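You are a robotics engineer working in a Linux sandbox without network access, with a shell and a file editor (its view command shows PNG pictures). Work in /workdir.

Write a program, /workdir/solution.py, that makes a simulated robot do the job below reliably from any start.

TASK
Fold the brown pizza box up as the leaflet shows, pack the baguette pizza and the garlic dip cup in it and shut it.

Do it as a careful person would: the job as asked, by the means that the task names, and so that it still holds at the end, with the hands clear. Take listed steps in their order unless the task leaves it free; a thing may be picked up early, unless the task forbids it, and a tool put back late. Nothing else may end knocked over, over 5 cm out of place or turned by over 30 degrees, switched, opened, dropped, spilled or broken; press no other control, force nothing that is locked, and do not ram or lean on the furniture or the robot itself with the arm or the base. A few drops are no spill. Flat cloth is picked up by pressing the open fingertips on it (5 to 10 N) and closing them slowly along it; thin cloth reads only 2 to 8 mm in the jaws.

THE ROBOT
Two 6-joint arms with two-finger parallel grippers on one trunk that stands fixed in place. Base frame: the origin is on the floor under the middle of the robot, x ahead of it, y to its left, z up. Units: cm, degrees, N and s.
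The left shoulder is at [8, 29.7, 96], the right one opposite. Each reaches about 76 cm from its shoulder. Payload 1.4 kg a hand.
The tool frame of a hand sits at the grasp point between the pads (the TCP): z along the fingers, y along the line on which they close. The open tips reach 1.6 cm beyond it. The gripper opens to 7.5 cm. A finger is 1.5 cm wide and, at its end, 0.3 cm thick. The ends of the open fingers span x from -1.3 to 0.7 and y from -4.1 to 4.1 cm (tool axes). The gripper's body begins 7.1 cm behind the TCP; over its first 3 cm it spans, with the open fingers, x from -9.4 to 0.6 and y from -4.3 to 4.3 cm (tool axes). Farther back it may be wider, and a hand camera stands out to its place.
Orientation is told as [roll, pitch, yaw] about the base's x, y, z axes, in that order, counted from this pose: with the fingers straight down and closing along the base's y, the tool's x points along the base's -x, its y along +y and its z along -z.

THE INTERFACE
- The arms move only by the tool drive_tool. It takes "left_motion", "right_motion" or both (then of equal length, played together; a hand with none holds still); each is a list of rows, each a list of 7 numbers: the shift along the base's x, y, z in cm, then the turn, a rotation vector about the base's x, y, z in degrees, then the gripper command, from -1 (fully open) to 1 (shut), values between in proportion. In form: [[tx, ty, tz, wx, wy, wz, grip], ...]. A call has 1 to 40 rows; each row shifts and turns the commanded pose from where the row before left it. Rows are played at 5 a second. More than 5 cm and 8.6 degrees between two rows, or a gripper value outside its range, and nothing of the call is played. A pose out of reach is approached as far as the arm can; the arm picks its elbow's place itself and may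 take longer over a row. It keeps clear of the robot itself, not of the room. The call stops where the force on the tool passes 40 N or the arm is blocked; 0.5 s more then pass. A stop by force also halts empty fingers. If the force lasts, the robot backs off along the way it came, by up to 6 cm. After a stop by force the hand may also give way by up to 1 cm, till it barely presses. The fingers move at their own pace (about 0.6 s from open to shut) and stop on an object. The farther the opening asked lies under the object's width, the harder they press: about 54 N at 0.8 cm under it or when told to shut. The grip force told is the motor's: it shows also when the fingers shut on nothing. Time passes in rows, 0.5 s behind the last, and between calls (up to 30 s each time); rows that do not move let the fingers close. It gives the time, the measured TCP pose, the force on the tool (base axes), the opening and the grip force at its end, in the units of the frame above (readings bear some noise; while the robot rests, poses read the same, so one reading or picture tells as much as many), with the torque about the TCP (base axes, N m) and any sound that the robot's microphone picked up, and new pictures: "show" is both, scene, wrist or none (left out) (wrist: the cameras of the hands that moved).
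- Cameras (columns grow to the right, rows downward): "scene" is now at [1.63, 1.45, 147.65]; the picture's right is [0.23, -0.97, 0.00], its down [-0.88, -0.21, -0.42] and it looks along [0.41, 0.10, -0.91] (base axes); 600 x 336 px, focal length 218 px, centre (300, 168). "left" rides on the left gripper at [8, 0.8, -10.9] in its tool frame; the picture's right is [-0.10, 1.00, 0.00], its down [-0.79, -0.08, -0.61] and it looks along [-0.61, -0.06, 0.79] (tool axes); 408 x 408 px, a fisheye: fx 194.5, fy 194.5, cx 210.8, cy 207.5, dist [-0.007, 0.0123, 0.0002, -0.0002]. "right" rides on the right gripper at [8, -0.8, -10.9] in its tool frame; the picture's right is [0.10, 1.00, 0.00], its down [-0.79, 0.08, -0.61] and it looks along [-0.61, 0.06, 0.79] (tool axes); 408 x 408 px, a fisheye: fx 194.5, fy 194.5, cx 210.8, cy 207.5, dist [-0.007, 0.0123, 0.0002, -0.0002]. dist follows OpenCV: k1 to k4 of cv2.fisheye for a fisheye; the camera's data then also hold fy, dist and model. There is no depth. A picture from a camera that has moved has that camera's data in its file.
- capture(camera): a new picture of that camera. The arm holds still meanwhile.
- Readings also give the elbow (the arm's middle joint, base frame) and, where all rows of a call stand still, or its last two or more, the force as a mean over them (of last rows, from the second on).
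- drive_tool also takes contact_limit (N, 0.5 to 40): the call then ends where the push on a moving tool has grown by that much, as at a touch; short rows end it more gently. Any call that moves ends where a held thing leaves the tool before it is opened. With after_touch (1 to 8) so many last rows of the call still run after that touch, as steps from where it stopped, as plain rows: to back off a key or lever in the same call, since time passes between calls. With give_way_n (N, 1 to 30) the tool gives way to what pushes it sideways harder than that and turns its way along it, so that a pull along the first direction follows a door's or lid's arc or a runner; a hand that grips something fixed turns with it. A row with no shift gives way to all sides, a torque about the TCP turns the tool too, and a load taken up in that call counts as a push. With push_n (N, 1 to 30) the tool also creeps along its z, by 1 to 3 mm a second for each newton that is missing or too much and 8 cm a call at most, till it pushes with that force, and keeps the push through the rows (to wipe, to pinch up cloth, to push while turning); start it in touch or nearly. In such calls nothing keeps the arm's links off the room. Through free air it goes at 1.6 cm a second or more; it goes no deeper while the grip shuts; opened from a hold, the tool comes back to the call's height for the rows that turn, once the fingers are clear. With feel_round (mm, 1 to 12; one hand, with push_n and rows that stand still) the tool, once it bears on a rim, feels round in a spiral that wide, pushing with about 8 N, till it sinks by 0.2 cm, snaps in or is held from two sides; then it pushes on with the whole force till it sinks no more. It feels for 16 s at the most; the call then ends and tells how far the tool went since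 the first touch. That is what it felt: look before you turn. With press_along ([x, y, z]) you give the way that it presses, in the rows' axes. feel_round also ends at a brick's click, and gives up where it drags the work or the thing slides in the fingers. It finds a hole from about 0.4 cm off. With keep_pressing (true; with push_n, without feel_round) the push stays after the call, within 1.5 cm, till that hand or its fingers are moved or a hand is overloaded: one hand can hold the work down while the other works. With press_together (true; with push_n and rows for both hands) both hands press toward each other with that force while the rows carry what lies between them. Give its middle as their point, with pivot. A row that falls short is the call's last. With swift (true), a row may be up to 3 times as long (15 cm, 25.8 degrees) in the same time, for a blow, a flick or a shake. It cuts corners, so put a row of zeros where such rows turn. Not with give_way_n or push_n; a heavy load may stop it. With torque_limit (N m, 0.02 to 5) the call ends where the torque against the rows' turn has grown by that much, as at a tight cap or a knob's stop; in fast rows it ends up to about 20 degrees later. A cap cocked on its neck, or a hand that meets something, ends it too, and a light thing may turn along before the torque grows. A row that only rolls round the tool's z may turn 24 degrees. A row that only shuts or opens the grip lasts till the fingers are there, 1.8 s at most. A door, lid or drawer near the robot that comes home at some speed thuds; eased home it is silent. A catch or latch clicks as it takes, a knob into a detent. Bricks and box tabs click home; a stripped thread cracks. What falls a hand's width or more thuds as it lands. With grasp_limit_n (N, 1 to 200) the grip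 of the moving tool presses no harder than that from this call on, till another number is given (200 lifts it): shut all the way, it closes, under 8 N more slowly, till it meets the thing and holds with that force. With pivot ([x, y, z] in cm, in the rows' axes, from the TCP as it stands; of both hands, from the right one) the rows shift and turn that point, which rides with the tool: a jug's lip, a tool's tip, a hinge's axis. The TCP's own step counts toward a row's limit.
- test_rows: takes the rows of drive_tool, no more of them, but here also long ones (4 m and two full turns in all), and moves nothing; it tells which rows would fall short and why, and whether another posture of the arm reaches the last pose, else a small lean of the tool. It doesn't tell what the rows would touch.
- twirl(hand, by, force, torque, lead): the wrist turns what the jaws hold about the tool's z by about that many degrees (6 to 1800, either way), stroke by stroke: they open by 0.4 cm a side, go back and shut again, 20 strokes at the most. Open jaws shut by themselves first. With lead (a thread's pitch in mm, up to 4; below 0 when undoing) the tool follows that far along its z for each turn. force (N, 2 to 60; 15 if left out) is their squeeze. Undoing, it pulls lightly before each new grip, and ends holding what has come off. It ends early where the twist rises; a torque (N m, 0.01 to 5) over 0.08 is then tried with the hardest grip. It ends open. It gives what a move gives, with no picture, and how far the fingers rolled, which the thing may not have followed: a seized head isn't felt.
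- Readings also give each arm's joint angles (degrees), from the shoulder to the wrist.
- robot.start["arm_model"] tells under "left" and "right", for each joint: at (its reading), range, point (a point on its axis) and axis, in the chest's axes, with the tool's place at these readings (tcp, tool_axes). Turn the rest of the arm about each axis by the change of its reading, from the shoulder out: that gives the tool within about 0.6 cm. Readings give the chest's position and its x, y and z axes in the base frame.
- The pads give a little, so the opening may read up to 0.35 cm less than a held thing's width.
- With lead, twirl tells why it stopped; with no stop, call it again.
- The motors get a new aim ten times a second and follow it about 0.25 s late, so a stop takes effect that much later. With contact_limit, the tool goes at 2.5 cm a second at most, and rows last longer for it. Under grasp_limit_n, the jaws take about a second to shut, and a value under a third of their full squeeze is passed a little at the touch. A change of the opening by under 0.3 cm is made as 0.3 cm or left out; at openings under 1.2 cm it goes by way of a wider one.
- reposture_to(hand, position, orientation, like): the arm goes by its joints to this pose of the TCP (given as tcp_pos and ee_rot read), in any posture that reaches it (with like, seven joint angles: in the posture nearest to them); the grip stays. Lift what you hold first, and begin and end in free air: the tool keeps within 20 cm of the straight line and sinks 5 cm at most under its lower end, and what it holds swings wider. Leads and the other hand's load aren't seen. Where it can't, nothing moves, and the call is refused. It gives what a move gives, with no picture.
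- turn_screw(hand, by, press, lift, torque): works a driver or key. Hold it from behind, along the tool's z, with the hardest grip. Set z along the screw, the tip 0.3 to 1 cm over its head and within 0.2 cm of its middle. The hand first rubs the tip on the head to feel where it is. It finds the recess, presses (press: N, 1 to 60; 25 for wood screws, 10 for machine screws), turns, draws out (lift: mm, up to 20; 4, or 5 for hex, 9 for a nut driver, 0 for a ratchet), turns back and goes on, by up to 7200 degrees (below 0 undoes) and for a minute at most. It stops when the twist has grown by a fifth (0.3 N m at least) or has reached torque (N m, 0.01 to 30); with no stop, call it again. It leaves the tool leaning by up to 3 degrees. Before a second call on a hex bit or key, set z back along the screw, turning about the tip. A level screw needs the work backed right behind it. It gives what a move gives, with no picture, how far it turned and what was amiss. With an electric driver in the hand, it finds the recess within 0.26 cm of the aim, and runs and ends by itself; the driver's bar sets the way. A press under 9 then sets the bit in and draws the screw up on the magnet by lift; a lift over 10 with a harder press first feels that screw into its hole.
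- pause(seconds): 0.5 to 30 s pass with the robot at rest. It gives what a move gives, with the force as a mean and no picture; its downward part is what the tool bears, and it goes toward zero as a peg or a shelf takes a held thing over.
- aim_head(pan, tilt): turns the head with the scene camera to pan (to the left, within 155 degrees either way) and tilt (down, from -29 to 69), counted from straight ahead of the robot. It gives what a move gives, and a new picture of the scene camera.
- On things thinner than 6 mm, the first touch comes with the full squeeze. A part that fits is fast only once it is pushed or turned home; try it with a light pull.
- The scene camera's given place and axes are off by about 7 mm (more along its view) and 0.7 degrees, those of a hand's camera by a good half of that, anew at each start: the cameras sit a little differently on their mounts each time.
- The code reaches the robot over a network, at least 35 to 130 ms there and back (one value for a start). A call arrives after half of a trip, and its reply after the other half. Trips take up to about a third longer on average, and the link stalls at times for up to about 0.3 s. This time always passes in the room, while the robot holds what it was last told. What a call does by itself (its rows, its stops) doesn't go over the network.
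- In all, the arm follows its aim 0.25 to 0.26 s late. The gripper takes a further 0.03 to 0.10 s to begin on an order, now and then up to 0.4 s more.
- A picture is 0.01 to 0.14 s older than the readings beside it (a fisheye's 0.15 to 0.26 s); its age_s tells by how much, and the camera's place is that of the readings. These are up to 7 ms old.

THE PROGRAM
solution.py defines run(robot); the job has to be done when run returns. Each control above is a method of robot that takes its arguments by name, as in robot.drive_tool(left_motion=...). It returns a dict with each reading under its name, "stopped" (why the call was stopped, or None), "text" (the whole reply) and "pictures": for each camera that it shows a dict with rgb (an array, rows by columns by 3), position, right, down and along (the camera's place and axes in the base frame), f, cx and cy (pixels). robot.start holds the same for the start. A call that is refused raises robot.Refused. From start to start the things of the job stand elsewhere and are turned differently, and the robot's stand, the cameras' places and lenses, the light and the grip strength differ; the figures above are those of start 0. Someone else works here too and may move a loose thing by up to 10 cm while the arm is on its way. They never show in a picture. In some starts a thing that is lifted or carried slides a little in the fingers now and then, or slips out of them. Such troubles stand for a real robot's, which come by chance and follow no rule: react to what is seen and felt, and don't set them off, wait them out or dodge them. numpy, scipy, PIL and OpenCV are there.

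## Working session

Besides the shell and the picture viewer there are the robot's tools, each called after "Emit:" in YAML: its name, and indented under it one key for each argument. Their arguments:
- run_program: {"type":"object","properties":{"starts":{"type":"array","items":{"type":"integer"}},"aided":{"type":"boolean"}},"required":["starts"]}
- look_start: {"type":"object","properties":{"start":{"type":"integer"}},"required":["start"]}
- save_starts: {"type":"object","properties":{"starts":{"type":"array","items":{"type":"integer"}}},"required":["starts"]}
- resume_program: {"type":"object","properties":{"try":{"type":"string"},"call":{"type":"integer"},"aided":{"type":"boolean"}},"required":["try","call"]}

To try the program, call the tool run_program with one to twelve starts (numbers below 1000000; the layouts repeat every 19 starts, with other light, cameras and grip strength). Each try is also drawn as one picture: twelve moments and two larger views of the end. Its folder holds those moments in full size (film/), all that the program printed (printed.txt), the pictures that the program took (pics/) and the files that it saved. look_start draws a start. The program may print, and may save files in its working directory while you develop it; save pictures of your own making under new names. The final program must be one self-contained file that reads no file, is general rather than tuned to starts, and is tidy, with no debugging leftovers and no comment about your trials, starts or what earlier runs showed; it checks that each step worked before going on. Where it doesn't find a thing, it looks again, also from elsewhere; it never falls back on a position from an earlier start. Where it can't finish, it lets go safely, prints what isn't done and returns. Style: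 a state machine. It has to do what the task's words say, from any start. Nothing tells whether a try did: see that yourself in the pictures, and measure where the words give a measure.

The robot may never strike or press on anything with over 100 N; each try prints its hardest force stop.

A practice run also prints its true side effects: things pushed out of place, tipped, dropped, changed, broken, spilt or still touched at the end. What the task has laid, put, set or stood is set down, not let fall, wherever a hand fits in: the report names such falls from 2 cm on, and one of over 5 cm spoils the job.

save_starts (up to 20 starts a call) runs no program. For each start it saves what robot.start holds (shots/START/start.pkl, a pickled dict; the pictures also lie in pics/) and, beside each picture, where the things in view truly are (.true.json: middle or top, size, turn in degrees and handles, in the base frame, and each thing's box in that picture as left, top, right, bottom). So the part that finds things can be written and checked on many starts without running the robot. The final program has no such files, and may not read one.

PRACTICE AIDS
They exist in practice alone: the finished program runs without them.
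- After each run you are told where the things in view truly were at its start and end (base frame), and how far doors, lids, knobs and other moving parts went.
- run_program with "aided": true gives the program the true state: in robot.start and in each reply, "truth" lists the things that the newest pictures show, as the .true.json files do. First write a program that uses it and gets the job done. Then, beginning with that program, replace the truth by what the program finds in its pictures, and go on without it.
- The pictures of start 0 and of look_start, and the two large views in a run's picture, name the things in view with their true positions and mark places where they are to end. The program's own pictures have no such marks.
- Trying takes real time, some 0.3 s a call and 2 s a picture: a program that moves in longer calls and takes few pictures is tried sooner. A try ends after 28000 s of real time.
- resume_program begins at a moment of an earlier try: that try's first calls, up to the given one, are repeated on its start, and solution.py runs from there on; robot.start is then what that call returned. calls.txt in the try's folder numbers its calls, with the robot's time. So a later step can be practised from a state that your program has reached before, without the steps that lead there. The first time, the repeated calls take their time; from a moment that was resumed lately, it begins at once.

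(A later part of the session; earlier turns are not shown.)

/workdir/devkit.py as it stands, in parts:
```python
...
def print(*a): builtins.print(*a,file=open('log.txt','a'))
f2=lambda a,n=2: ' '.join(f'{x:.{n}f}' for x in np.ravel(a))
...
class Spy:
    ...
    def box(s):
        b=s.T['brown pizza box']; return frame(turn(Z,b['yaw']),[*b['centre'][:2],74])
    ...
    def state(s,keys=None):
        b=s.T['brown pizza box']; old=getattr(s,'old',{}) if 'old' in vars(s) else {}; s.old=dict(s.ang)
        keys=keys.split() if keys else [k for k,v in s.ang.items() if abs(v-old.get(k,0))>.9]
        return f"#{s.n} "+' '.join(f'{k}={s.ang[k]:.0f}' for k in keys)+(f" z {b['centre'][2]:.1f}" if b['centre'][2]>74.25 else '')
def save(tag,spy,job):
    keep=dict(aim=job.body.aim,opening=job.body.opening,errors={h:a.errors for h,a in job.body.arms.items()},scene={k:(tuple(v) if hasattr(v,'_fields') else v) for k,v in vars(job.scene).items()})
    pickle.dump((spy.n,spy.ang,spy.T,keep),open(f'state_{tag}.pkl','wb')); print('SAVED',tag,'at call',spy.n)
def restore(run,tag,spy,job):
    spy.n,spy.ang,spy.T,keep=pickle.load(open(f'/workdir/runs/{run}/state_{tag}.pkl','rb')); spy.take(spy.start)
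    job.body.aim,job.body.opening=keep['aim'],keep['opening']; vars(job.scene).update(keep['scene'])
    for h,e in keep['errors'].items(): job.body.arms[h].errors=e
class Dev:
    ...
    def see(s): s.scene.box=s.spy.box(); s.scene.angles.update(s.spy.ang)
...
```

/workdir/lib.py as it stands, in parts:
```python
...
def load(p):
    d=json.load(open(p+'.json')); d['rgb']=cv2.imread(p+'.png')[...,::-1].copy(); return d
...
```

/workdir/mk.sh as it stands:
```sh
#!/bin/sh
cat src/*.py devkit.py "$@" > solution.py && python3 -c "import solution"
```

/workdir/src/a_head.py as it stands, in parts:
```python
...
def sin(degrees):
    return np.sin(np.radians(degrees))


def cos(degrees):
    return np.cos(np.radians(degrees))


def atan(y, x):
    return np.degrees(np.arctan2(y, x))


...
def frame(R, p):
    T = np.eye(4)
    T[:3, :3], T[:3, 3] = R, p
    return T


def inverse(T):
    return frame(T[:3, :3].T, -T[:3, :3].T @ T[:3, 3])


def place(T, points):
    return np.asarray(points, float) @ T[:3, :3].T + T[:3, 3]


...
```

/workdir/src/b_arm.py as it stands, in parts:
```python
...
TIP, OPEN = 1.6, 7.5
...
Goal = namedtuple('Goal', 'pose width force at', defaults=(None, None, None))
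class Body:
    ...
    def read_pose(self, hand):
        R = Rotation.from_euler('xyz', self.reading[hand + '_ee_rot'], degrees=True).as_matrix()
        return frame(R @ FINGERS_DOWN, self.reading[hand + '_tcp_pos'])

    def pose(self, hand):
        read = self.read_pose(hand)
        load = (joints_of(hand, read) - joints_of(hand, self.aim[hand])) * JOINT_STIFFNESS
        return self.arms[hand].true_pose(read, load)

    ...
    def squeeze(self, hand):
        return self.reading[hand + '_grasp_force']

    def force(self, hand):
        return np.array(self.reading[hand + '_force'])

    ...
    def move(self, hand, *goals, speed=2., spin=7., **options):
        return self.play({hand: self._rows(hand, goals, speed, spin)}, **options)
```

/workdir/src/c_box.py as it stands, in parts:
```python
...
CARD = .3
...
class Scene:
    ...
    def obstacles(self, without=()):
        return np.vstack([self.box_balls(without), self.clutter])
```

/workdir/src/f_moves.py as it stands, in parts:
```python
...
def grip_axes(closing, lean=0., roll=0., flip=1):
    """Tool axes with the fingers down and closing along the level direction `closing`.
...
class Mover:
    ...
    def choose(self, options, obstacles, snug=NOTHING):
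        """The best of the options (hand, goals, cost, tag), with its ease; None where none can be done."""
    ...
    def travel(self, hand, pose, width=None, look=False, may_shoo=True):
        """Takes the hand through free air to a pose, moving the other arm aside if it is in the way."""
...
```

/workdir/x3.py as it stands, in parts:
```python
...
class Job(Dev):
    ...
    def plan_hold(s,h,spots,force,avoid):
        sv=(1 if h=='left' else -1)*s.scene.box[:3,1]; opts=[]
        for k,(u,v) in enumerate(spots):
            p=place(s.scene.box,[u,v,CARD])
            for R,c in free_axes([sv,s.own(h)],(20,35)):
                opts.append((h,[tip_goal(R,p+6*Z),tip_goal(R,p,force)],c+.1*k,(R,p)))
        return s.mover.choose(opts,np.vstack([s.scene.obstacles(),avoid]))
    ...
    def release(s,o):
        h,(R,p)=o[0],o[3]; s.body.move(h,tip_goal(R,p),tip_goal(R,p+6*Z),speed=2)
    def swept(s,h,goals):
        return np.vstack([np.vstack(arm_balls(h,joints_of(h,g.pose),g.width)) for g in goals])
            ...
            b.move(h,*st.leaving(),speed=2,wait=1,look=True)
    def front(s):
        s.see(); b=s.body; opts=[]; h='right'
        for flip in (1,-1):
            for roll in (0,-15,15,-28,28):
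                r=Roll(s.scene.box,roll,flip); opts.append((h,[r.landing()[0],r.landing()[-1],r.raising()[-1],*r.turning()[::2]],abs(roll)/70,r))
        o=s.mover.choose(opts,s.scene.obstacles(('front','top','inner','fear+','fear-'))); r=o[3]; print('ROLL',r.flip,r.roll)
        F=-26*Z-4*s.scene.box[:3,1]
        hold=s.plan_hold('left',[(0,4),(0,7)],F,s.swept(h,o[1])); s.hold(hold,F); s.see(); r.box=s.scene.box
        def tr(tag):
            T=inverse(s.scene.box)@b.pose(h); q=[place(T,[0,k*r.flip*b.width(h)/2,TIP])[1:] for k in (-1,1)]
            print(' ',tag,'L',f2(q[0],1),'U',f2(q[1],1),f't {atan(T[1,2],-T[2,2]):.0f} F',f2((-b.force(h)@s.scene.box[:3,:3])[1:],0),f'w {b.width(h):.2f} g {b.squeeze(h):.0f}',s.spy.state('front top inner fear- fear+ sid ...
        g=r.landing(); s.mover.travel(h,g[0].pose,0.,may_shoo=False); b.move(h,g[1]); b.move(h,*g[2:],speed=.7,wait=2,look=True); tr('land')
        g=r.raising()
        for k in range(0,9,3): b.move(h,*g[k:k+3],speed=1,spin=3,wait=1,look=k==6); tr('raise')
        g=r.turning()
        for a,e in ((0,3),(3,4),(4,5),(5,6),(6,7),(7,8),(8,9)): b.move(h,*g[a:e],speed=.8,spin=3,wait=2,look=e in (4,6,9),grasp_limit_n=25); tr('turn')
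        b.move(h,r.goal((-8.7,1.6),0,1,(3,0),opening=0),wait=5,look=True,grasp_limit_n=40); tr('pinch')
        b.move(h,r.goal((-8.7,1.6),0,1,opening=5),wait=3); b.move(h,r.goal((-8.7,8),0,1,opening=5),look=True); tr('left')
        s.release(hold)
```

View /workdir/start0/pics/000_scene.png

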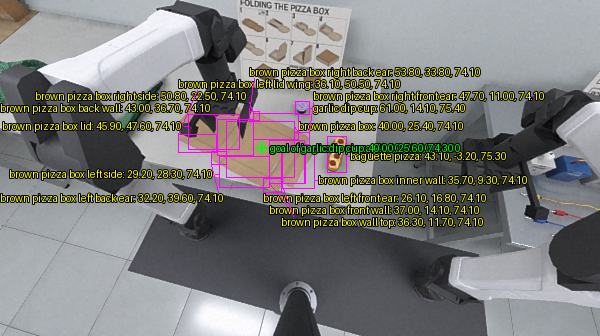

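```bash
cd /workdir
cat > src/i_front.py <<'E'

# ---------------------------------------------------------------- the front wall

class Roll:
    """One hand raises the front wall and rolls the inner wall over it.

    Shut fingers slip under the inner wall's lifted edge and sweep it up. The jaws then open, so
    that one finger backs the front wall while the other turns the inner wall down and presses it home.
    """

    def __init__(self, box, roll, flip):
        self.box, self.roll, self.flip = box, roll, flip

    def goal(self, tip, lean, width=0., force=(0, 0), opening=None):
        """The inner fingertip at (v, z) = `tip`, the hand leaning outwards."""
        R = grip_axes(self.box[:3, 1], -lean, self.roll, self.flip)
        at = place(self.box, [0, *tip])
        return Goal(frame(R, at - self.flip * R[:, 1] * width / 2 - TIP * R[:, 2]), width if opening is None else opening,
                    self.box[:3, :3] @ [0, *force], at)

    def inner_tip(self, pose, width):
        return place(inverse(self.box) @ pose, [0, self.flip * width / 2, TIP])[1:]

    @staticmethod
    def on_inner_wall(front, over, off, radius=2.2):
        """A point `off` outside the inner wall, and the way to push there."""
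        top = min(.78 * over, 90)
        point = np.array([-9.55, CARD / 2])
        for length, bend in ((4.32, front), (.68, front + top), (radius, front + over)):
            point = point + length * np.array([-cos(bend), sin(bend)])
        push = np.array([sin(front + over), cos(front + over)])
        return point - off * push, push

    def turned(self, tip):
        """How far the inner wall is turned over if the fingertip rests on it."""
        overs = np.arange(10., 185, 2)
        behind = [(tip - point) @ push for point, push in (self.on_inner_wall(91, over, .25) for over in overs)]
        return overs[np.argmin(np.abs(behind))]

    def landing(self):
        return [self.goal((-20.2, height), 45) for height in (7, 1.3)] + [self.goal((-19.8, .3), 45), self.goal((-17.7, .3), 45, force=(2, 0))]

    def raising(self, first=5):
        goals = []
        for front in np.linspace(first, 90, 9):
            tip, push = self.on_inner_wall(front, 38, .3 + max(0, 45 - front) / 40, np.interp(front, [5, 50], [2.8, 2.6]))
            goals.append(self.goal(tip, 45, np.interp(front, [25, 70], [0, 4.8]), 4 * push))
        return goals

    def turning(self, over, force):
        lean = np.interp(over, [45, 90, 135, 160], [44, 26, 6, 0])
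        tip, push = self.on_inner_wall(91, over, .25, 2.9)
        width = max((tip[0] + 9.85) / cos(lean), np.interp(over, [45, 100, 135], [4.8, 4.8, 0]))
        held = np.clip((over - 90) / 30, 0, 1)
        return self.goal(tip, lean, width, (force * push[0] * (1 - held) + 2 * held, force * push[1]), width - .6 * (over > 125))
E
python3 - <<'E'
s=open('x3.py').read()
i=s.index('    def front(s):')
s=s[:i]+'''    def front(s):
        s.see(); b=s.body; opts=[]; h='right'; up=s.scene.angles['front']
        for flip in (1,-1):
            for roll in (0,-15,15,-28,28):
                r=Roll(s.scene.box,roll,flip); opts.append((h,[r.landing()[0],r.landing()[-1],r.raising()[-1],*[r.turning(o,14) for o in (60,100,140,175)]],abs(roll)/70,r))
        o=s.mover.choose(opts,s.scene.obstacles(('front','top','inner','fear+','fear-'))); r=o[3]; print('ROLL',r.flip,r.roll)
        F=-26*Z-4*s.scene.box[:3,1]
        hold=s.plan_hold('left',[(0,4),(0,7)],F,s.swept(h,o[1])); s.hold(hold,F); s.see(); r.box=s.scene.box
        def tr(tag):
            T=inverse(s.scene.box)@b.pose(h); q=[place(T,[0,k*r.flip*b.width(h)/2,TIP])[1:] for k in (-1,1)]
            print(' ',tag,'L',f2(q[0],1),'U',f2(q[1],1),f'o {r.turned(q[1]):.0f} t {atan(T[1,2],-T[2,2]):.0f} F',f2((-b.force(h)@s.scene.box[:3,:3])[1:],0),f'w {b.width(h):.2f} g {b.squeeze(h):.0f}',s.spy.state('front top inner fear- fear+ side- side+'))
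        if up<10:
            g=r.landing(); s.mover.travel(h,g[0].pose,0.,may_shoo=False); b.move(h,g[1]); b.move(h,*g[2:],speed=.7,wait=2,look=True); tr('land'); g=r.raising()
        else:
            g=r.raising(up-15); s.mover.travel(h,r.goal((-17,9),45).pose,0.,may_shoo=False)
        b.move(h,*g,speed=1,spin=3,wait=1,look=True); tr('raise')
        over=38; stuck=0; tries=0
        while over<165 and tries<3:
            want=min(over+22,178)
            b.move(h,*[r.turning(o,min(o/6,14)+3*stuck) for o in np.linspace(over,want,3)[1:]],speed=.8,spin=3,wait=2,grasp_limit_n=20); tr(f'turn {want:.0f}')
            now=r.turned(r.inner_tip(b.pose(h),b.width(h))); stuck=stuck+1 if now<over+5 else 0; over=now
            if stuck>2:
                b.move(h,wait=1,look=True)
                b.move(h,*[r.turning(o,2) for o in (over-15,60,45)],speed=1,spin=4,wait=2); tr('back'); over=45; stuck=0; tries+=1
        if over>160:
            b.move(h,r.goal((-8.7,1.4),0,1,(0,0),opening=0),wait=6,look=True,grasp_limit_n=30); tr('pinch')
            b.move(h,r.goal((-8.7,1.6),0,1,opening=5),wait=3)
        b.move(h,r.goal((-10.7,9),10,1,opening=5),look=True); tr('left')
        s.release(hold)
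'''
open('x3.py','w').write(s)
E
cat > r.py <<'E'
def run(robot):
    j=Job(robot); restore('036_start14','c',j.spy,j); j.see()
    j.front(); save('d',j.spy,j)
E
./mk.sh x3.py r.py; tail -3 runs/036_start14/calls.txt | cut -c1-200
```

```text
122 369.9 s drive_tool
123 371.4 s drive_tool
124 373.9 s drive_tool
```

Emit:
resume_program:
  try: "036_start14"
  call: 124
  aided: true

```text
start 14: the program ran to its end; ended at 440 s after 31 calls; force stops 1, the hardest at 59 N; side effects: none; picture: runs/037_start14/film.png
truly, at the start (base frame, cm): brown pizza box middle [42.3, 7.5, 74.1], turned 5.0 degrees; baguette pizza middle [42.9, -18.7, 75.3], turned 151.0 degrees; brown pizza box inside top [42.3, 7.6, 74.3], turned 5.0 degrees; garlic dip cup middle [59.8, -13.9, 75.4], turned -13.0 degrees; brown pizza box left side middle [31.2, 6.5, 74.1], turned to 0.0 degrees (shut 90.0, open 0.0); brown pizza box left back ear middle [30.2, 18.1, 74.1], turned to 0.0 degrees (shut 90.0, open 0.0); brown pizza box back wall middle [41.3, 19.2, 74.1], turned to -0.0 degrees (shut 90.0, open 0.0); brown pizza box left front ear middle [32.2, -5.4, 74.1], turned to -0.0 degrees (shut 90.0, open 0.0); brown pizza box left lid wing middle [30.1, 29.7, 74.1], turned to 0.0 degrees (shut 90.0, open 0.0); brown pizza box inner wall middle [43.8, -9.1, 74.1], turned to 0.0 degrees (shut 90.0, open 0.0); brown pizza box front wall middle [43.4, -4.2, 74.1], turned to -0.0 degrees (shut 90.0, open 0.0); brown pizza box lid middle [40.4, 30.3, 74.1], turned to 0.0 degrees (shut 90.0, open 0.0); brown pizza box wall top middle [43.6, -6.7, 74.1], turned to 0.0 degrees (shut 90.0, open 0.0); brown pizza box right side middle [53.5, 8.4, 74.1], turned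 to 0.0 degrees (shut 90.0, open 0.0); brown pizza box right back ear middle [52.5, 20.1, 74.1], turned to 0.0 degrees (shut 90.0, open 0.0); brown pizza box right lid wing middle [50.6, 31.5, 74.1], turned to 0.0 degrees (shut 90.0, open 0.0)
truly, at the end (base frame, cm): brown pizza box middle [41.8, 5.2, 74.2], turned 2.0 degrees; baguette pizza middle [37.0, -21.8, 75.3], turned 149.0 degrees; brown pizza box inside top [41.7, 5.4, 74.3], turned 2.0 degrees; garlic dip cup middle [59.8, -13.9, 75.4], turned -13.0 degrees; brown pizza box inner wall middle [42.2, -5.1, 80.9], turned to 5.3 degrees (shut 90.0, open 0.0); brown pizza box wall top middle [42.2, -5.7, 78.6], turned to 27.9 degrees (shut 90.0, open 0.0); brown pizza box front wall middle [42.2, -5.0, 76.2], turned to 70.6 degrees (shut 90.0, open 0.0); brown pizza box right front ear middle [49.3, -3.5, 77.1], turned to 94.9 degrees (shut 90.0, open 0.0); brown pizza box right side middle [51.5, 5.6, 76.2], turned to 71.1 degrees (shut 90.0, open 0.0); brown pizza box left front ear middle [34.8, -4.0, 77.1], turned to 94.9 degrees (shut 90.0, open 0.0); brown pizza box right back ear middle [48.8, 15.0, 77.0], turned to 85.2 degrees (shut 90.0, open 0.0); brown pizza box left side middle [31.9, 4.9, 76.2], turned to 69.5 degrees (shut 90.0, open 0.0); brown pizza box back wall middle [41.3, 17.0, 74.1], turned to -0.0 degrees (shut 90.0, open 0.0); brown pizza box left back ear middle [33.9, 14.1, 77.0], turned to 90.6 degrees (shut 90.0, open 0.0); brown pizza box lid middle [40.9, 28.2, 74.1], turned to 0.0 degrees (shut 90.0, open 0.0); brown pizza box right lid wing middle [51.1, 28.8, 74.2], turned to 0.0 degrees (shut 90.0, open 0.0)
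truly, parts that move: brown pizza box left side turns from 90 (shut) to 0 (open) degrees: 0 at the start, 0 to 86.3 on the way, 69.5 at the end; brown pizza box left back ear turns from 90 (shut) to 0 (open) degrees: 0 at the start, -9.4 to 172 on the way, 90.6 at the end; brown pizza box back wall turns from 90 (shut) to 0 (open) degrees: -0 at the start, -0 to 4.9 on the way, -0 at the end; brown pizza box left front ear turns from 90 (shut) to 0 (open) degrees: -0 at the start, -9.1 to 159.1 on the way, 94.9 at the end; brown pizza box left lid wing turns from 90 (shut) to 0 (open) degrees: 0 at the start, 0 to 0 on the way, 0 at the end; brown pizza box inner wall turns from 90 (shut) to 0 (open) degrees: 0 at the start, -1.7 to 17.1 on the way, 5.3 at the end; brown pizza box front wall turns from 90 (shut) to 0 (open) degrees: -0 at the start, -0.1 to 121.1 on the way, 70.6 at the end; brown pizza box lid turns from 90 (shut) to 0 (open) degrees: 0 at the start, -0.1 to 0 on the way, 0 at the end
```

```bash
cd /workdir && ./L 50
```

```text
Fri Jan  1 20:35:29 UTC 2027
== runs/037_start14
ROLL 1 0
  hold tip -0.1 3.7 0.3 F 0 -3 -26 w 0.00 g 5 #127 side-=84 bear-=91 fear-=82 inner=6 front=48 top=43 side+=86 bear+=85 fear+=83
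  #128 box moved -0.5 -0.9 -3.0
  #129 box moved 0.2 -1.4 0.0
  #131 ! stopped in row 2 (left hand): the force on the tool passed its limit at 59 N (the readings are from after the stop); the commanded pose is n
  raise L -17.6 8.5 U -16.9 9.2 o 118 t 45 F 0 0 w 0.87 g 0 #131 front=47 top=16 inner=4 fear-=80 fear+=82 side-=83 side+=85
  #132 box moved 0.0 0.3 0.0
  turn 60 L -10.4 5.1 U -6.7 8.1 o 42 t 38 F 6 -15 w 4.71 g 0 #132 front=92 top=51 inner=4 fear-=105 fear+=113 side-=82 side+=84
  turn 64 L -10.2 5.1 U -6.4 7.9 o 46 t 37 F 6 -18 w 4.71 g 0 #133 front=93 top=59 inner=4 fear-=112 fear+=125 side-=81 side+=83
  turn 68 L -10.1 5.0 U -6.2 7.7 o 50 t 35 F 5 -21 w 4.68 g 0 #134 front=94 top=67 inner=4 fear-=119 fear+=132 side-=80 side+=83
  back L -10.6 5.2 U -7.2 8.6 o 32 t 45 F 3 -5 w 4.74 g 0 #136 front=92 top=43 inner=4 fear-=100 fear+=105 side-=79 side+=82
  turn 67 L -10.2 5.0 U -6.4 7.7 o 48 t 36 F 5 -16 w 4.71 g 0 #137 front=95 top=55 inner=4 fear-=118 fear+=131 side-=78 side+=81
  turn 70 L -9.9 5.0 U -6.0 7.6 o 50 t 34 F 4 -20 w 4.71 g 0 #138 front=97 top=57 inner=4 fear-=126 fear+=140 side-=76 side+=80
  turn 72 L -9.5 4.9 U -5.6 7.5 o 56 t 34 F 4 -21 w 4.68 g 0 #139 front=102 top=62 inner=4 fear-=143 fear+=148 side-=72 side+=73
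  turn 78 L -9.5 4.8 U -5.5 7.3 o 58 t 32 F 2 -17 w 4.68 g 0 #140 front=104 top=57 inner=4 fear-=145 fear+=147 side-=70 side+=70
  turn 80 L -9.3 4.8 U -5.3 7.2 o 60 t 31 F 0 -19 w 4.68 g 0 #141 front=106 top=59 inner=4 fear-=149 fear+=149 side-=68 side+=68
  turn 82 L -9.1 4.7 U -5.1 7.0 o 64 t 31 F -1 -23 w 4.65 g 0 #142 front=108 top=62 inner=4 fear-=152 fear+=152 side-=65 side+=65
  back L -9.7 5.1 U -6.4 8.5 o 40 t 46 F 2 -6 w 4.74 g 0 #144 front=104 top=36 inner=4 fear-=132 fear+=132 side-=62 side+=63
  turn 67 L -9.1 4.7 U -5.4 7.6 o 56 t 37 F 2 -13 w 4.71 g 0 #145 front=110 top=44 inner=4 fear-=150 fear+=150 side-=62 side+=62
  turn 78 L -9.0 4.7 U -5.1 7.3 o 60 t 33 F -0 -16 w 4.68 g 0 #146 front=111 top=45 inner=4 fear-=150 fear+=150 side-=60 side+=60
  turn 82 L -8.9 4.6 U -4.9 7.0 o 64 t 31 F -0 -20 w 4.65 g 0 #147 front=113 top=55 inner=4 fear-=152 fear+=153 side-=58 side+=58
  turn 86 L -8.7 4.3 U -4.7 6.6 o 70 t 29 F -3 -23 w 4.65 g 0 #148 front=116 top=63 inner=4 fear-=157 fear+=157 side-=54 side+=55
  turn 92 L -8.7 4.3 U -4.6 6.5 o 72 t 28 F -3 -17 w 4.65 g 0 #149 front=118 top=54 inner=4 fear-=156 fear+=158 side-=52 side+=52
  turn 94 L -8.6 4.4 U -4.4 6.4 o 72 t 27 F -3 -19 w 4.65 g 0 #150 front=119 top=54 inner=4 fear-=158 fear+=159 side-=51 side+=51
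  turn 94 L -8.5 4.2 U -4.4 6.3 o 74 t 27 F -5 -21 w 4.62 g 0 #151 front=121 top=56 inner=4 fear-=159 fear+=159 side-=49 side+=49
  back L -10.7 3.7 U -7.2 6.9 o 48 t 43 F 0 -2 w 4.77 g 0 #153 front=101 top=39 inner=7 fear-=124 fear+=124 side-=64 side+=64
  left L -13.7 8.6 U -8.7 9.5 o 178 t 10 F 1 -0 w 5.08 g 0 #154 front=71 top=28 inner=5 fear-=95 fear+=95 side-=70 side+=71
SAVED d at call 155
```

View /workdir/runs/037_start14/film.png

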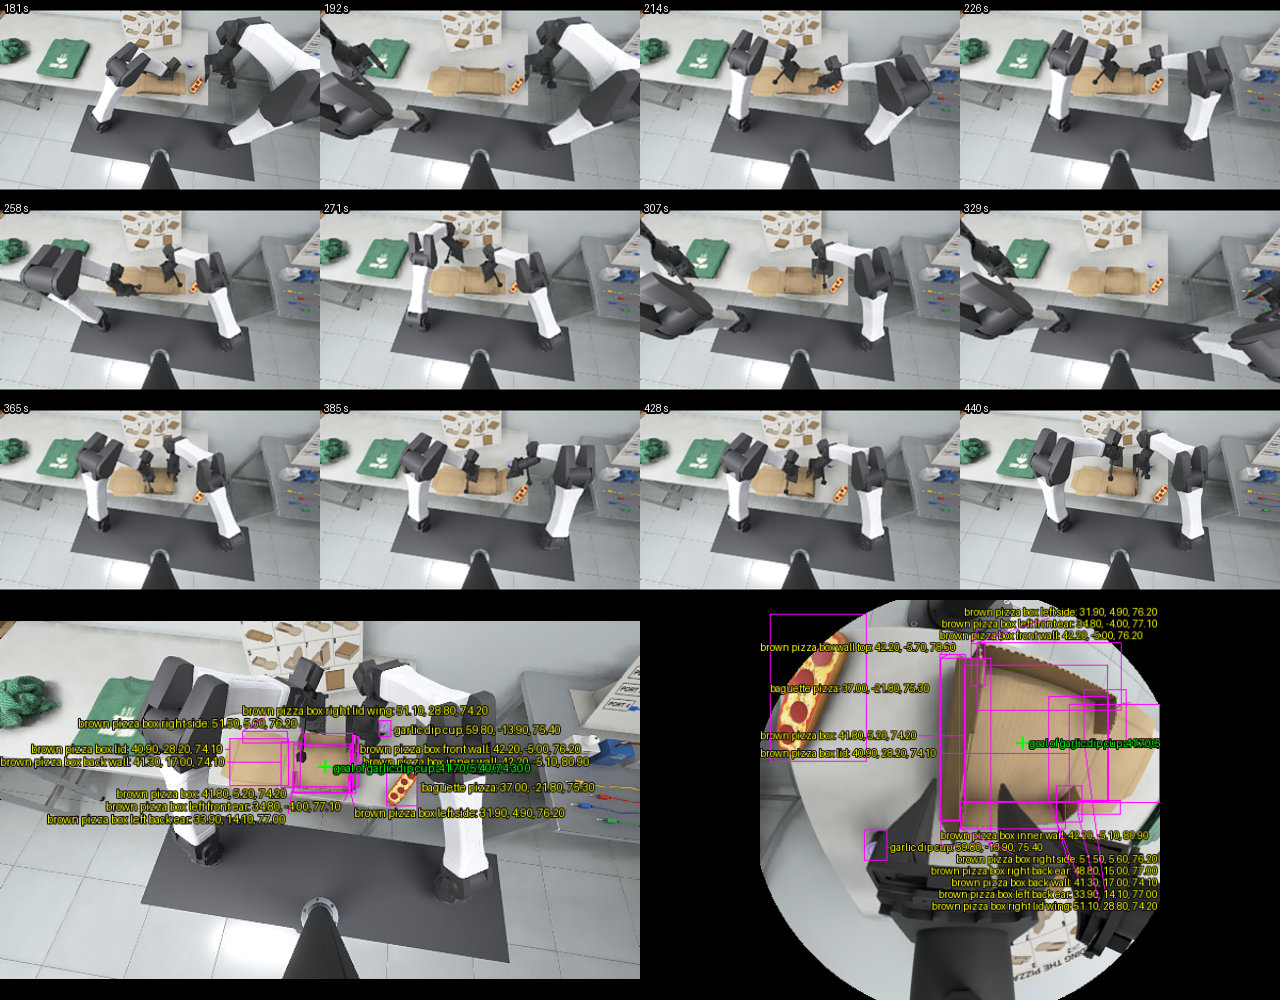

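```bash
cd /workdir && sed -n 122,135p runs/037_start14/calls.txt; cat runs/037_start14/printed.txt | head; ls runs/037_start14/film
```

```text
122 369.9 s drive_tool
123 371.4 s drive_tool
124 373.9 s drive_tool
125 375.8 s drive_tool
126 376.9 s drive_tool
127 380.9 s drive_tool
128 383.9 s drive_tool
129 385.1 s drive_tool
130 386.2 s drive_tool
131 387.0 s drive_tool
132 391.4 s drive_tool
133 393.4 s drive_tool
134 395.3 s drive_tool
135 396.1 s drive_tool
00_181s.png
01_192s.png
02_214s.png
03_226s.png
04_258s.png
05_271s.png
06_307s.png
07_329s.png
08_365s.png
09_385s.png
10_428s.png
11_440s.png
```

```bash
cd /workdir && cat > r.py <<'E'
def run(robot):
    j=Job(robot); restore('036_start14','c',j.spy,j); j.see()
    j.body.move('right',Goal(frame(np.eye(3),5*Z)@j.body.pose('right')),wait=2); print(j.spy.state('front top inner fear- fear+ side- side+'))
    j.front(); save('d',j.spy,j)
E
sed -i 's/while over<165 and tries<3/while over<165 and tries<2/' x3.py; ./mk.sh x3.py r.py
```

```text
(no output)
```

Emit:
resume_program:
  try: "036_start14"
  call: 124
  aided: true

```text
start 14: the program ran to its end; ended at 410 s after 14 calls; force stops 0; side effects: none; picture: runs/038_start14/film.png
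truly, at the start (base frame, cm): brown pizza box middle [42.3, 7.5, 74.1], turned 5.0 degrees; baguette pizza middle [42.9, -18.7, 75.3], turned 151.0 degrees; brown pizza box inside top [42.3, 7.6, 74.3], turned 5.0 degrees; garlic dip cup middle [59.8, -13.9, 75.4], turned -13.0 degrees; brown pizza box left side middle [31.2, 6.5, 74.1], turned to 0.0 degrees (shut 90.0, open 0.0); brown pizza box left back ear middle [30.2, 18.1, 74.1], turned to 0.0 degrees (shut 90.0, open 0.0); brown pizza box back wall middle [41.3, 19.2, 74.1], turned to -0.0 degrees (shut 90.0, open 0.0); brown pizza box left front ear middle [32.2, -5.4, 74.1], turned to -0.0 degrees (shut 90.0, open 0.0); brown pizza box left lid wing middle [30.1, 29.7, 74.1], turned to 0.0 degrees (shut 90.0, open 0.0); brown pizza box inner wall middle [43.8, -9.1, 74.1], turned to 0.0 degrees (shut 90.0, open 0.0); brown pizza box front wall middle [43.4, -4.2, 74.1], turned to -0.0 degrees (shut 90.0, open 0.0); brown pizza box lid middle [40.4, 30.3, 74.1], turned to 0.0 degrees (shut 90.0, open 0.0); brown pizza box wall top middle [43.6, -6.7, 74.1], turned to 0.0 degrees (shut 90.0, open 0.0); brown pizza box right side middle [53.5, 8.4, 74.1], turned to 0.0 degrees (shut 90.0, open 0.0); brown pizza box right back ear middle [52.5, 20.1, 74.1], turned to 0.0 degrees (shut 90.0, open 0.0); brown pizza box right lid wing middle [50.6, 31.5, 74.1], turned to 0.0 degrees (shut 90.0, open 0.0)
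truly, at the end (base frame, cm): brown pizza box middle [42.1, 7.1, 74.2], turned 5.0 degrees; baguette pizza middle [37.0, -21.8, 75.3], turned 149.0 degrees; brown pizza box inside top [42.1, 7.2, 74.3], turned 5.0 degrees; garlic dip cup middle [59.8, -13.9, 75.4], turned -13.0 degrees; brown pizza box inner wall middle [43.0, -3.0, 78.6], turned to 62.0 degrees (shut 90.0, open 0.0); brown pizza box wall top middle [43.2, -5.1, 77.8], turned to 53.4 degrees (shut 90.0, open 0.0); brown pizza box front wall middle [43.1, -3.8, 75.8], turned to 50.4 degrees (shut 90.0, open 0.0); brown pizza box left back ear middle [34.6, 15.6, 76.4], turned to 90.7 degrees (shut 90.0, open 0.0); brown pizza box right front ear middle [49.3, -1.7, 76.3], turned to 86.2 degrees (shut 90.0, open 0.0); brown pizza box back wall middle [41.0, 18.7, 74.2], turned to 0.0 degrees (shut 90.0, open 0.0); brown pizza box right back ear middle [47.9, 17.0, 76.3], turned to 85.3 degrees (shut 90.0, open 0.0); brown pizza box left front ear middle [36.5, -3.0, 76.5], turned to 84.3 degrees (shut 90.0, open 0.0); brown pizza box left side middle [32.9, 6.2, 76.3], turned to 86.6 degrees (shut 90.0, open 0.0); brown pizza box right side middle [51.1, 7.9, 76.3], turned to 89.0 degrees (shut 90.0, open 0.0); brown pizza box lid middle [40.0, 29.9, 74.2], turned to -0.0 degrees (shut 90.0, open 0.0); brown pizza box left lid wing middle [29.8, 29.3, 74.2], turned to 0.0 degrees (shut 90.0, open 0.0)
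truly, parts that move: brown pizza box left side turns from 90 (shut) to 0 (open) degrees: 0 at the start, 0 to 90 on the way, 86.6 at the end; brown pizza box left back ear turns from 90 (shut) to 0 (open) degrees: 0 at the start, 0 to 90.7 on the way, 90.7 at the end; brown pizza box back wall turns from 90 (shut) to 0 (open) degrees: -0 at the start, -0 to -0 on the way, 0 at the end; brown pizza box left front ear turns from 90 (shut) to 0 (open) degrees: -0 at the start, -0 to 93.5 on the way, 84.3 at the end; brown pizza box left lid wing turns from 90 (shut) to 0 (open) degrees: 0 at the start, 0 to 0 on the way, 0 at the end; brown pizza box inner wall turns from 90 (shut) to 0 (open) degrees: 0 at the start, 0 to 109.4 on the way, 62 at the end; brown pizza box front wall turns from 90 (shut) to 0 (open) degrees: -0 at the start, -0 to 89.9 on the way, 50.4 at the end; brown pizza box lid turns from 90 (shut) to 0 (open) degrees: 0 at the start, 0 to 0 on the way, -0 at the end
```

```bash
cd /workdir && ./L 50
```

```text
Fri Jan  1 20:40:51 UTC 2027
== runs/038_start14
#125 front=48 top=43 inner=6 fear-=82 fear+=83 side-=84 side+=86
ROLL 1 0
  hold tip -0.1 3.6 0.4 F -0 -3 -26 w 0.00 g 5 #128 
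  raise L -10.8 3.9 U -7.5 7.2 o 40 t 45 F 2 -1 w 4.68 g 0 #130 front=75 top=57 inner=7 fear-=87 fear+=87 side-=83 side+=85
  turn 60 L -9.8 2.5 U -6.0 5.4 o 82 t 37 F 1 -3 w 4.71 g 1 #131 front=83 top=77 inner=13 fear-=94 fear+=89 side-=85 side+=85
  turn 104 L -11.2 0.3 U -7.1 1.4 o 154 t 15 F -2 -6 w 4.19 g 1 #132 front=88 top=97 inner=56 fear-=90 fear+=90 side-=90 side+=90
  turn 176 L -9.4 0.7 U -7.1 0.7 o 158 t 2 F -1 2 w 2.36 g 16 #133 front=88 top=93 inner=66 fear-=90 fear+=90 side-=90 side+=90
  turn 178 L -9.5 0.7 U -7.8 0.7 o 168 t 1 F -2 3 w 1.61 g 14 #134 front=89 top=75 inner=95 fear-=90 fear+=90 side-=90 side+=90
  pinch L -9.6 0.7 U -8.8 0.7 o 182 t -0 F 1 3 w 0.87 g 35 #135 front=90 top=71 inner=109 fear-=90 fear+=90 side-=89 side+=90
  left L -13.5 8.4 U -8.6 9.2 o 178 t 10 F 2 0 w 4.99 g 0 #137 front=90 top=70 inner=108 fear-=90 fear+=90 side-=89 side+=90
SAVED d at call 138
```

```bash
cd /workdir
cat > r.py <<'E'
def run(robot):
    j=Job(robot); restore('038_start14','d',j.spy,j); j.see(); b=j.body; h='right'
    b.aim[h]=b.read_pose(h); r=Roll(j.scene.box,0,1)
    def tr(tag):
        T=inverse(j.scene.box)@b.pose(h); q=[place(T,[0,k*r.flip*b.width(h)/2,TIP])[1:] for k in (-1,1)]
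        print(' ',tag,'L',f2(q[0],1),'U',f2(q[1],1),f't {atan(T[1,2],-T[2,2]):.0f} F',f2((-b.force(h)@j.scene.box[:3,:3])[1:],0),f'w {b.width(h):.2f} g {b.squeeze(h):.0f}',j.spy.state('front top inner fear- fear+ side- side+'))
    tr('start')
    b.move(h,r.goal((-9.1,6),0,0),wait=4,look=True); tr('over')
    for F in (0,5,10,15,20,25):
        b.move(h,r.goal((-9.1,4.7),0,0,(0,-F)),wait=2,speed=.6); tr(f'press {F}')
    b.move(h,r.goal((-9.1,8),0,0),wait=2,look=True); tr('up')
    b.aim['left']=b.read_pose('left'); b.opening['left']=0
    b.move('left',Goal(frame(np.eye(3),10*Z)@b.pose('left')),wait=10,look=True); tr('free')
E
./mk.sh x3.py r.py
```

```text
(no output)
```

Emit:
resume_program:
  try: "038_start14"
  call: 137
  aided: true

```text
start 14: the program ran to its end; ended at 425 s after 9 calls; force stops 0; side effects: none; picture: runs/039_start14/film.png
truly, at the start (base frame, cm): brown pizza box middle [42.3, 7.5, 74.1], turned 5.0 degrees; baguette pizza middle [42.9, -18.7, 75.3], turned 151.0 degrees; brown pizza box inside top [42.3, 7.6, 74.3], turned 5.0 degrees; garlic dip cup middle [59.8, -13.9, 75.4], turned -13.0 degrees; brown pizza box left side middle [31.2, 6.5, 74.1], turned to 0.0 degrees (shut 90.0, open 0.0); brown pizza box left back ear middle [30.2, 18.1, 74.1], turned to 0.0 degrees (shut 90.0, open 0.0); brown pizza box back wall middle [41.3, 19.2, 74.1], turned to -0.0 degrees (shut 90.0, open 0.0); brown pizza box left front ear middle [32.2, -5.4, 74.1], turned to -0.0 degrees (shut 90.0, open 0.0); brown pizza box left lid wing middle [30.1, 29.7, 74.1], turned to 0.0 degrees (shut 90.0, open 0.0); brown pizza box inner wall middle [43.8, -9.1, 74.1], turned to 0.0 degrees (shut 90.0, open 0.0);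 brown pizza box front wall middle [43.4, -4.2, 74.1], turned to -0.0 degrees (shut 90.0, open 0.0); brown pizza box lid middle [40.4, 30.3, 74.1], turned to 0.0 degrees (shut 90.0, open 0.0); brown pizza box wall top middle [43.6, -6.7, 74.1], turned to 0.0 degrees (shut 90.0, open 0.0); brown pizza box right side middle [53.5, 8.4, 74.1], turned to 0.0 degrees (shut 90.0, open 0.0); brown pizza box right back ear middle [52.5, 20.1, 74.1], turned to 0.0 degrees (shut 90.0, open 0.0); brown pizza box right lid wing middle [50.6, 31.5, 74.1], turned to 0.0 degrees (shut 90.0, open 0.0)
truly, at the end (base frame, cm): brown pizza box middle [38.9, 8.3, 74.2], turned 3.0 degrees; baguette pizza middle [37.0, -21.8, 75.3], turned 149.0 degrees; brown pizza box inside top [38.9, 8.4, 74.3], turned 3.0 degrees; garlic dip cup middle [59.8, -13.9, 75.4], turned -13.0 degrees; brown pizza box left back ear middle [31.7, 17.1, 76.4], turned to 90.6 degrees (shut 90.0, open 0.0); brown pizza box inner wall middle [39.5, -1.8, 78.6], turned to 63.0 degrees (shut 90.0, open 0.0); brown pizza box wall top middle [39.6, -3.9, 77.8], turned to 53.3 degrees (shut 90.0, open 0.0); brown pizza box right front ear middle [45.8, -0.8, 76.3], turned to 86.2 degrees (shut 90.0, open 0.0); brown pizza box front wall middle [39.5, -2.7, 75.8], turned to 50.4 degrees (shut 90.0, open 0.0); brown pizza box left side middle [29.7, 7.8, 76.3], turned to 86.6 degrees (shut 90.0, open 0.0); brown pizza box back wall middle [38.2, 20.0, 74.1], turned to -0.0 degrees (shut 90.0, open 0.0); brown pizza box left front ear middle [33.0, -1.6, 76.5], turned to 84.3 degrees (shut 90.0, open 0.0); brown pizza box right back ear middle [45.0, 18.0, 76.3], turned to 85.3 degrees (shut 90.0, open 0.0); brown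 pizza box right side middle [48.0, 8.8, 76.3], turned to 89.0 degrees (shut 90.0, open 0.0); brown pizza box lid middle [37.6, 31.2, 74.1], turned to 0.0 degrees (shut 90.0, open 0.0); brown pizza box left lid wing middle [27.3, 30.9, 74.2], turned to 0.0 degrees (shut 90.0, open 0.0)
truly, parts that move: brown pizza box left side turns from 90 (shut) to 0 (open) degrees: 0 at the start, 0 to 90 on the way, 86.6 at the end; brown pizza box left back ear turns from 90 (shut) to 0 (open) degrees: 0 at the start, 0 to 90.7 on the way, 90.6 at the end; brown pizza box back wall turns from 90 (shut) to 0 (open) degrees: -0 at the start, -0 to -0 on the way, -0 at the end; brown pizza box left front ear turns from 90 (shut) to 0 (open) degrees: -0 at the start, -0 to 93.5 on the way, 84.3 at the end; brown pizza box left lid wing turns from 90 (shut) to 0 (open) degrees: 0 at the start, 0 to 0 on the way, 0 at the end; brown pizza box inner wall turns from 90 (shut) to 0 (open) degrees: 0 at the start, 0 to 109.4 on the way, 63 at the end; brown pizza box front wall turns from 90 (shut) to 0 (open) degrees: -0 at the start, -0 to 89.9 on the way, 50.4 at the end; brown pizza box lid turns from 90 (shut) to 0 (open) degrees: 0 at the start, 0 to 0 on the way, 0 at the end
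```

```bash
cd /workdir && ./L 50
```

```text
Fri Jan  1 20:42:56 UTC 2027
== runs/039_start14
  start L -13.6 8.3 U -8.6 9.1 t 10 F 1 1 w 4.99 g 0 #138 front=90 top=70 inner=108 fear-=90 fear+=90 side-=89 side+=90
  over L -9.6 6.0 U -8.6 6.0 t 0 F -2 1 w 0.99 g 0 #139 front=90 top=70 inner=108 fear-=90 fear+=90 side-=89 side+=90
  press 0 L -9.1 5.2 U -9.1 5.2 t 1 F 0 -0 w 0.00 g 32 #140 front=90 top=70 inner=108 fear-=90 fear+=90 side-=89 side+=90
  press 5 L -9.2 4.8 U -9.2 4.8 t 0 F -0 -4 w 0.00 g 32 #141 front=90 top=70 inner=108 fear-=90 fear+=90 side-=89 side+=90
  press 10 L -9.2 4.8 U -9.2 4.8 t 0 F 1 -8 w 0.00 g 32 #142 front=90 top=70 inner=108 fear-=90 fear+=90 side-=89 side+=90
  press 15 L -9.2 4.7 U -9.2 4.7 t 0 F 1 -14 w 0.00 g 32 #143 front=90 top=70 inner=108 fear-=90 fear+=90 side-=89 side+=90
  press 20 L -9.1 4.8 U -9.1 4.8 t 0 F 1 -19 w 0.00 g 32 #144 front=90 top=70 inner=107 fear-=90 fear+=90 side-=89 side+=90
  press 25 L -9.1 4.7 U -9.1 4.7 t 1 F 0 -24 w 0.00 g 32 #145 front=90 top=70 inner=107 fear-=90 fear+=90 side-=89 side+=90
  up L -9.3 7.9 U -9.3 7.9 t 0 F 2 0 w 0.00 g 31 #146 front=90 top=70 inner=107 fear-=90 fear+=90 side-=89 side+=90
  #147 box moved -3.2 1.2 -2.0
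  free L -9.4 8.0 U -9.4 8.0 t 0 F 1 1 w 0.00 g 33 #147 front=50 top=53 inner=63 fear-=84 fear+=86 side-=87 side+=89
```

```bash
cd /workdir && ls runs/039_start14/pics runs/038_start14/pics; python3 - <<'E'
import pickle,solution
n,ang,T,keep=pickle.load(open('runs/038_start14/state_d.pkl','rb'))
for k in ('brown pizza box','inner wall','wall top','front wall'): print(T[k])
E
python3 - <<'E'
import cv2,numpy as np,glob
fs=sorted(glob.glob('/workdir/runs/039_start14/pics/*.png'))[:3]+sorted(glob.glob('/workdir/runs/038_start14/pics/*right.png'))[-2:-1]
print(fs)
ims=[cv2.resize(cv2.rotate(cv2.imread(f),cv2.ROTATE_180)[90:330,60:340],None,fx=2.4,fy=2.4,interpolation=cv2.INTER_CUBIC) for f in fs]
ims=[np.clip(i*(235/np.percentile(i,97)),0,255).astype(np.uint8) for i in ims]
cv2.imwrite('/workdir/view/a.png',np.vstack([np.hstack(ims[:2]),np.hstack(ims[2:4])]))
E
```

```text
runs/038_start14/pics:
171_right.json
171_right.png
177_right.json
177_right.png
179_right.json
179_right.png

runs/039_start14/pics:
180_right.json
180_right.png
181_right.json
181_right.png
189_right.json
189_right.png
190_left.json
190_left.png
{'name': 'brown pizza box', 'centre': [42.1, 7.1, 74.2], 'size': [18.1, 19.1, 0.3], 'yaw': 5.0, 'tilt': 0, 'foot_top_z': [74.0, 74.3]}
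{'name': 'brown pizza box inner wall', 'centre': [43.0, -3.0, 78.6], 'handles': [[42.9, -1.7, 79.0]], 'moves': 'turns', 'axis': [-1.0, -0.09, 0.0], 'pivot': [43.2, -5.0, 78.1], 'now': 62.0, 'shut_open': [90.0, 0.0]}
{'name': 'brown pizza box wall top', 'centre': [43.2, -5.1, 77.8], 'moves': 'turns', 'axis': [-1.0, -0.09, 0.0], 'pivot': [43.2, -5.2, 77.5], 'now': 53.4, 'shut_open': [90.0, 0.0]}
{'name': 'brown pizza box front wall', 'centre': [43.1, -3.8, 75.8], 'moves': 'turns', 'axis': [-1.0, -0.09, 0.0], 'pivot': [42.9, -2.5, 74.1], 'now': 50.4, 'shut_open': [90.0, 0.0]}
['/workdir/runs/039_start14/pics/180_right.png', '/workdir/runs/039_start14/pics/181_right.png', '/workdir/runs/039_start14/pics/189_right.png', '/workdir/runs/038_start14/pics/177_right.png']
```

View /workdir/view/a.png

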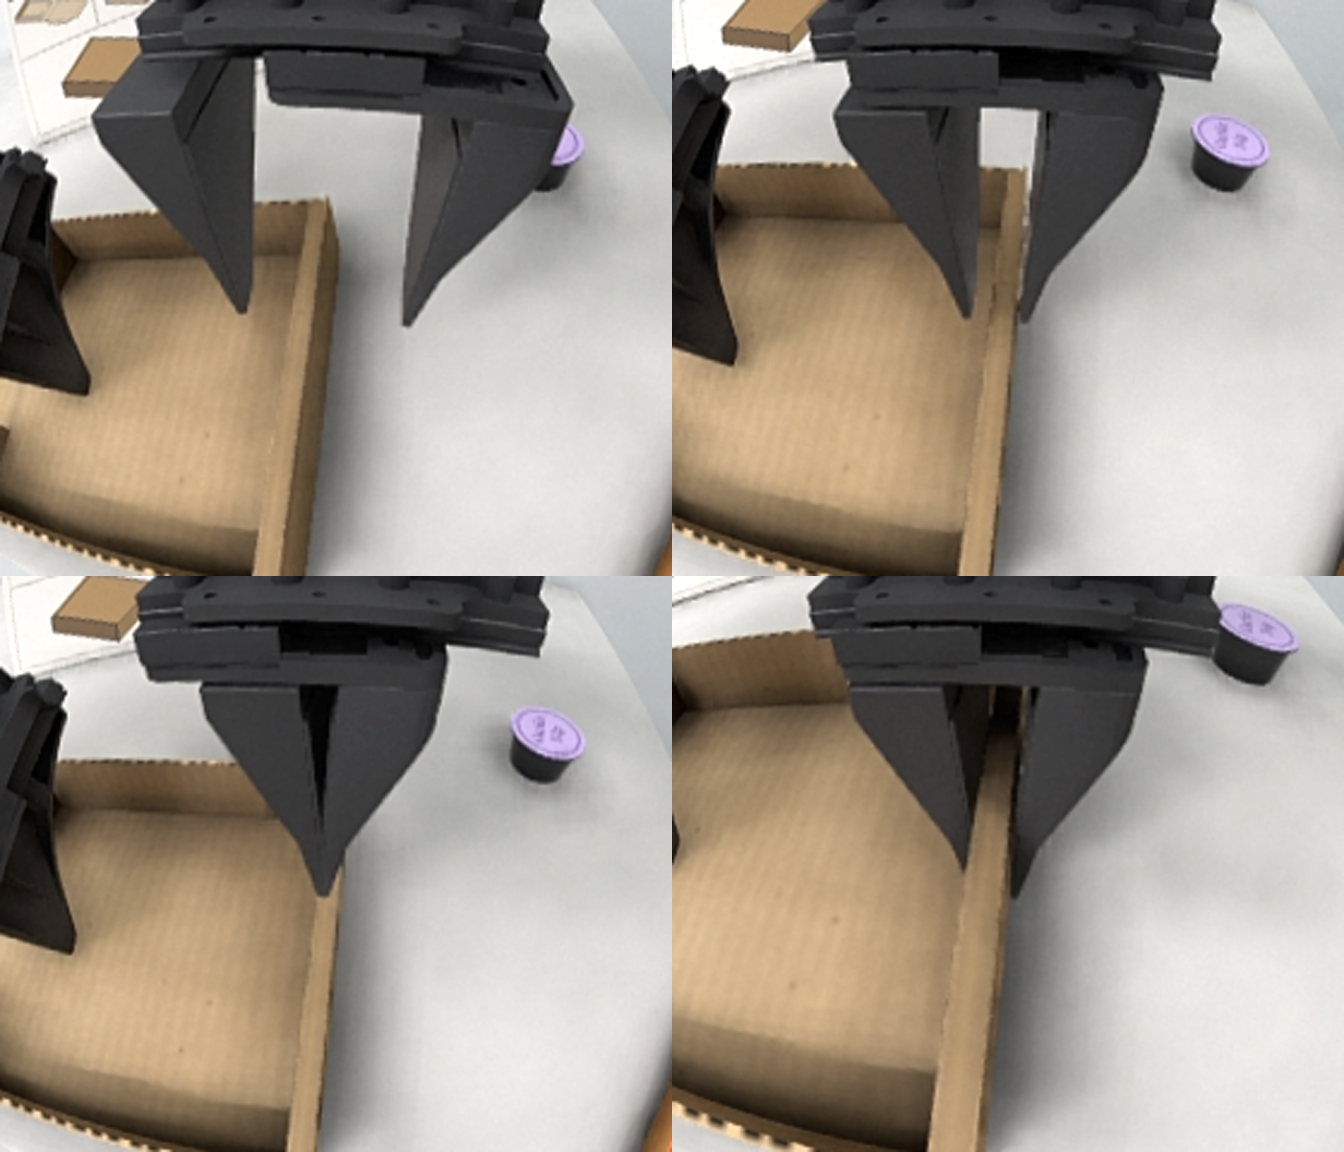

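```bash
cd /workdir && python3 - <<'E'
s=open('x3.py').read()
i=s.index('        if over>160:')
s=s[:i]+'''        s.r,s.trr,s.holding=r,tr,hold
'''
open('x3.py','w').write(s)
E
cat > r.py <<'E'
def run(robot):
    j=Job(robot); restore('036_start14','c',j.spy,j); j.see(); b=j.body; h='right'
    j.body.move('right',Goal(frame(np.eye(3),5*Z)@j.body.pose('right')),wait=2)
    j.front(); r,tr=j.r,j.trr; save('d',j.spy,j)
    b.move(h,r.goal((-8.7,1.4),0,1,(0,0),opening=0),wait=6,grasp_limit_n=15); tr('pinch')
    j.release(j.holding); tr('released'); print(b.reading['text']); print(list(b.reading))
    b.move(h,r.goal((-8.7,2.4),0,1,(0,0),opening=0),wait=3); tr('lifted')
    b.move(h,wait=6,grasp_limit_n=8); tr('loose')
    b.move(h,Goal(None,0),wait=6,grasp_limit_n=50); tr('hard')
    b.move(h,r.goal((-8.7,1.4),0,1,(0,0),opening=0),wait=3); tr('down')
    b.move(h,Goal(None,1.4),wait=3); tr('open'); b.move(h,Goal(None,2),wait=3); tr('open'); b.move(h,Goal(None,4),wait=3,look=True); tr('open')
E
./mk.sh x3.py r.py
```

```text
(no output)
```

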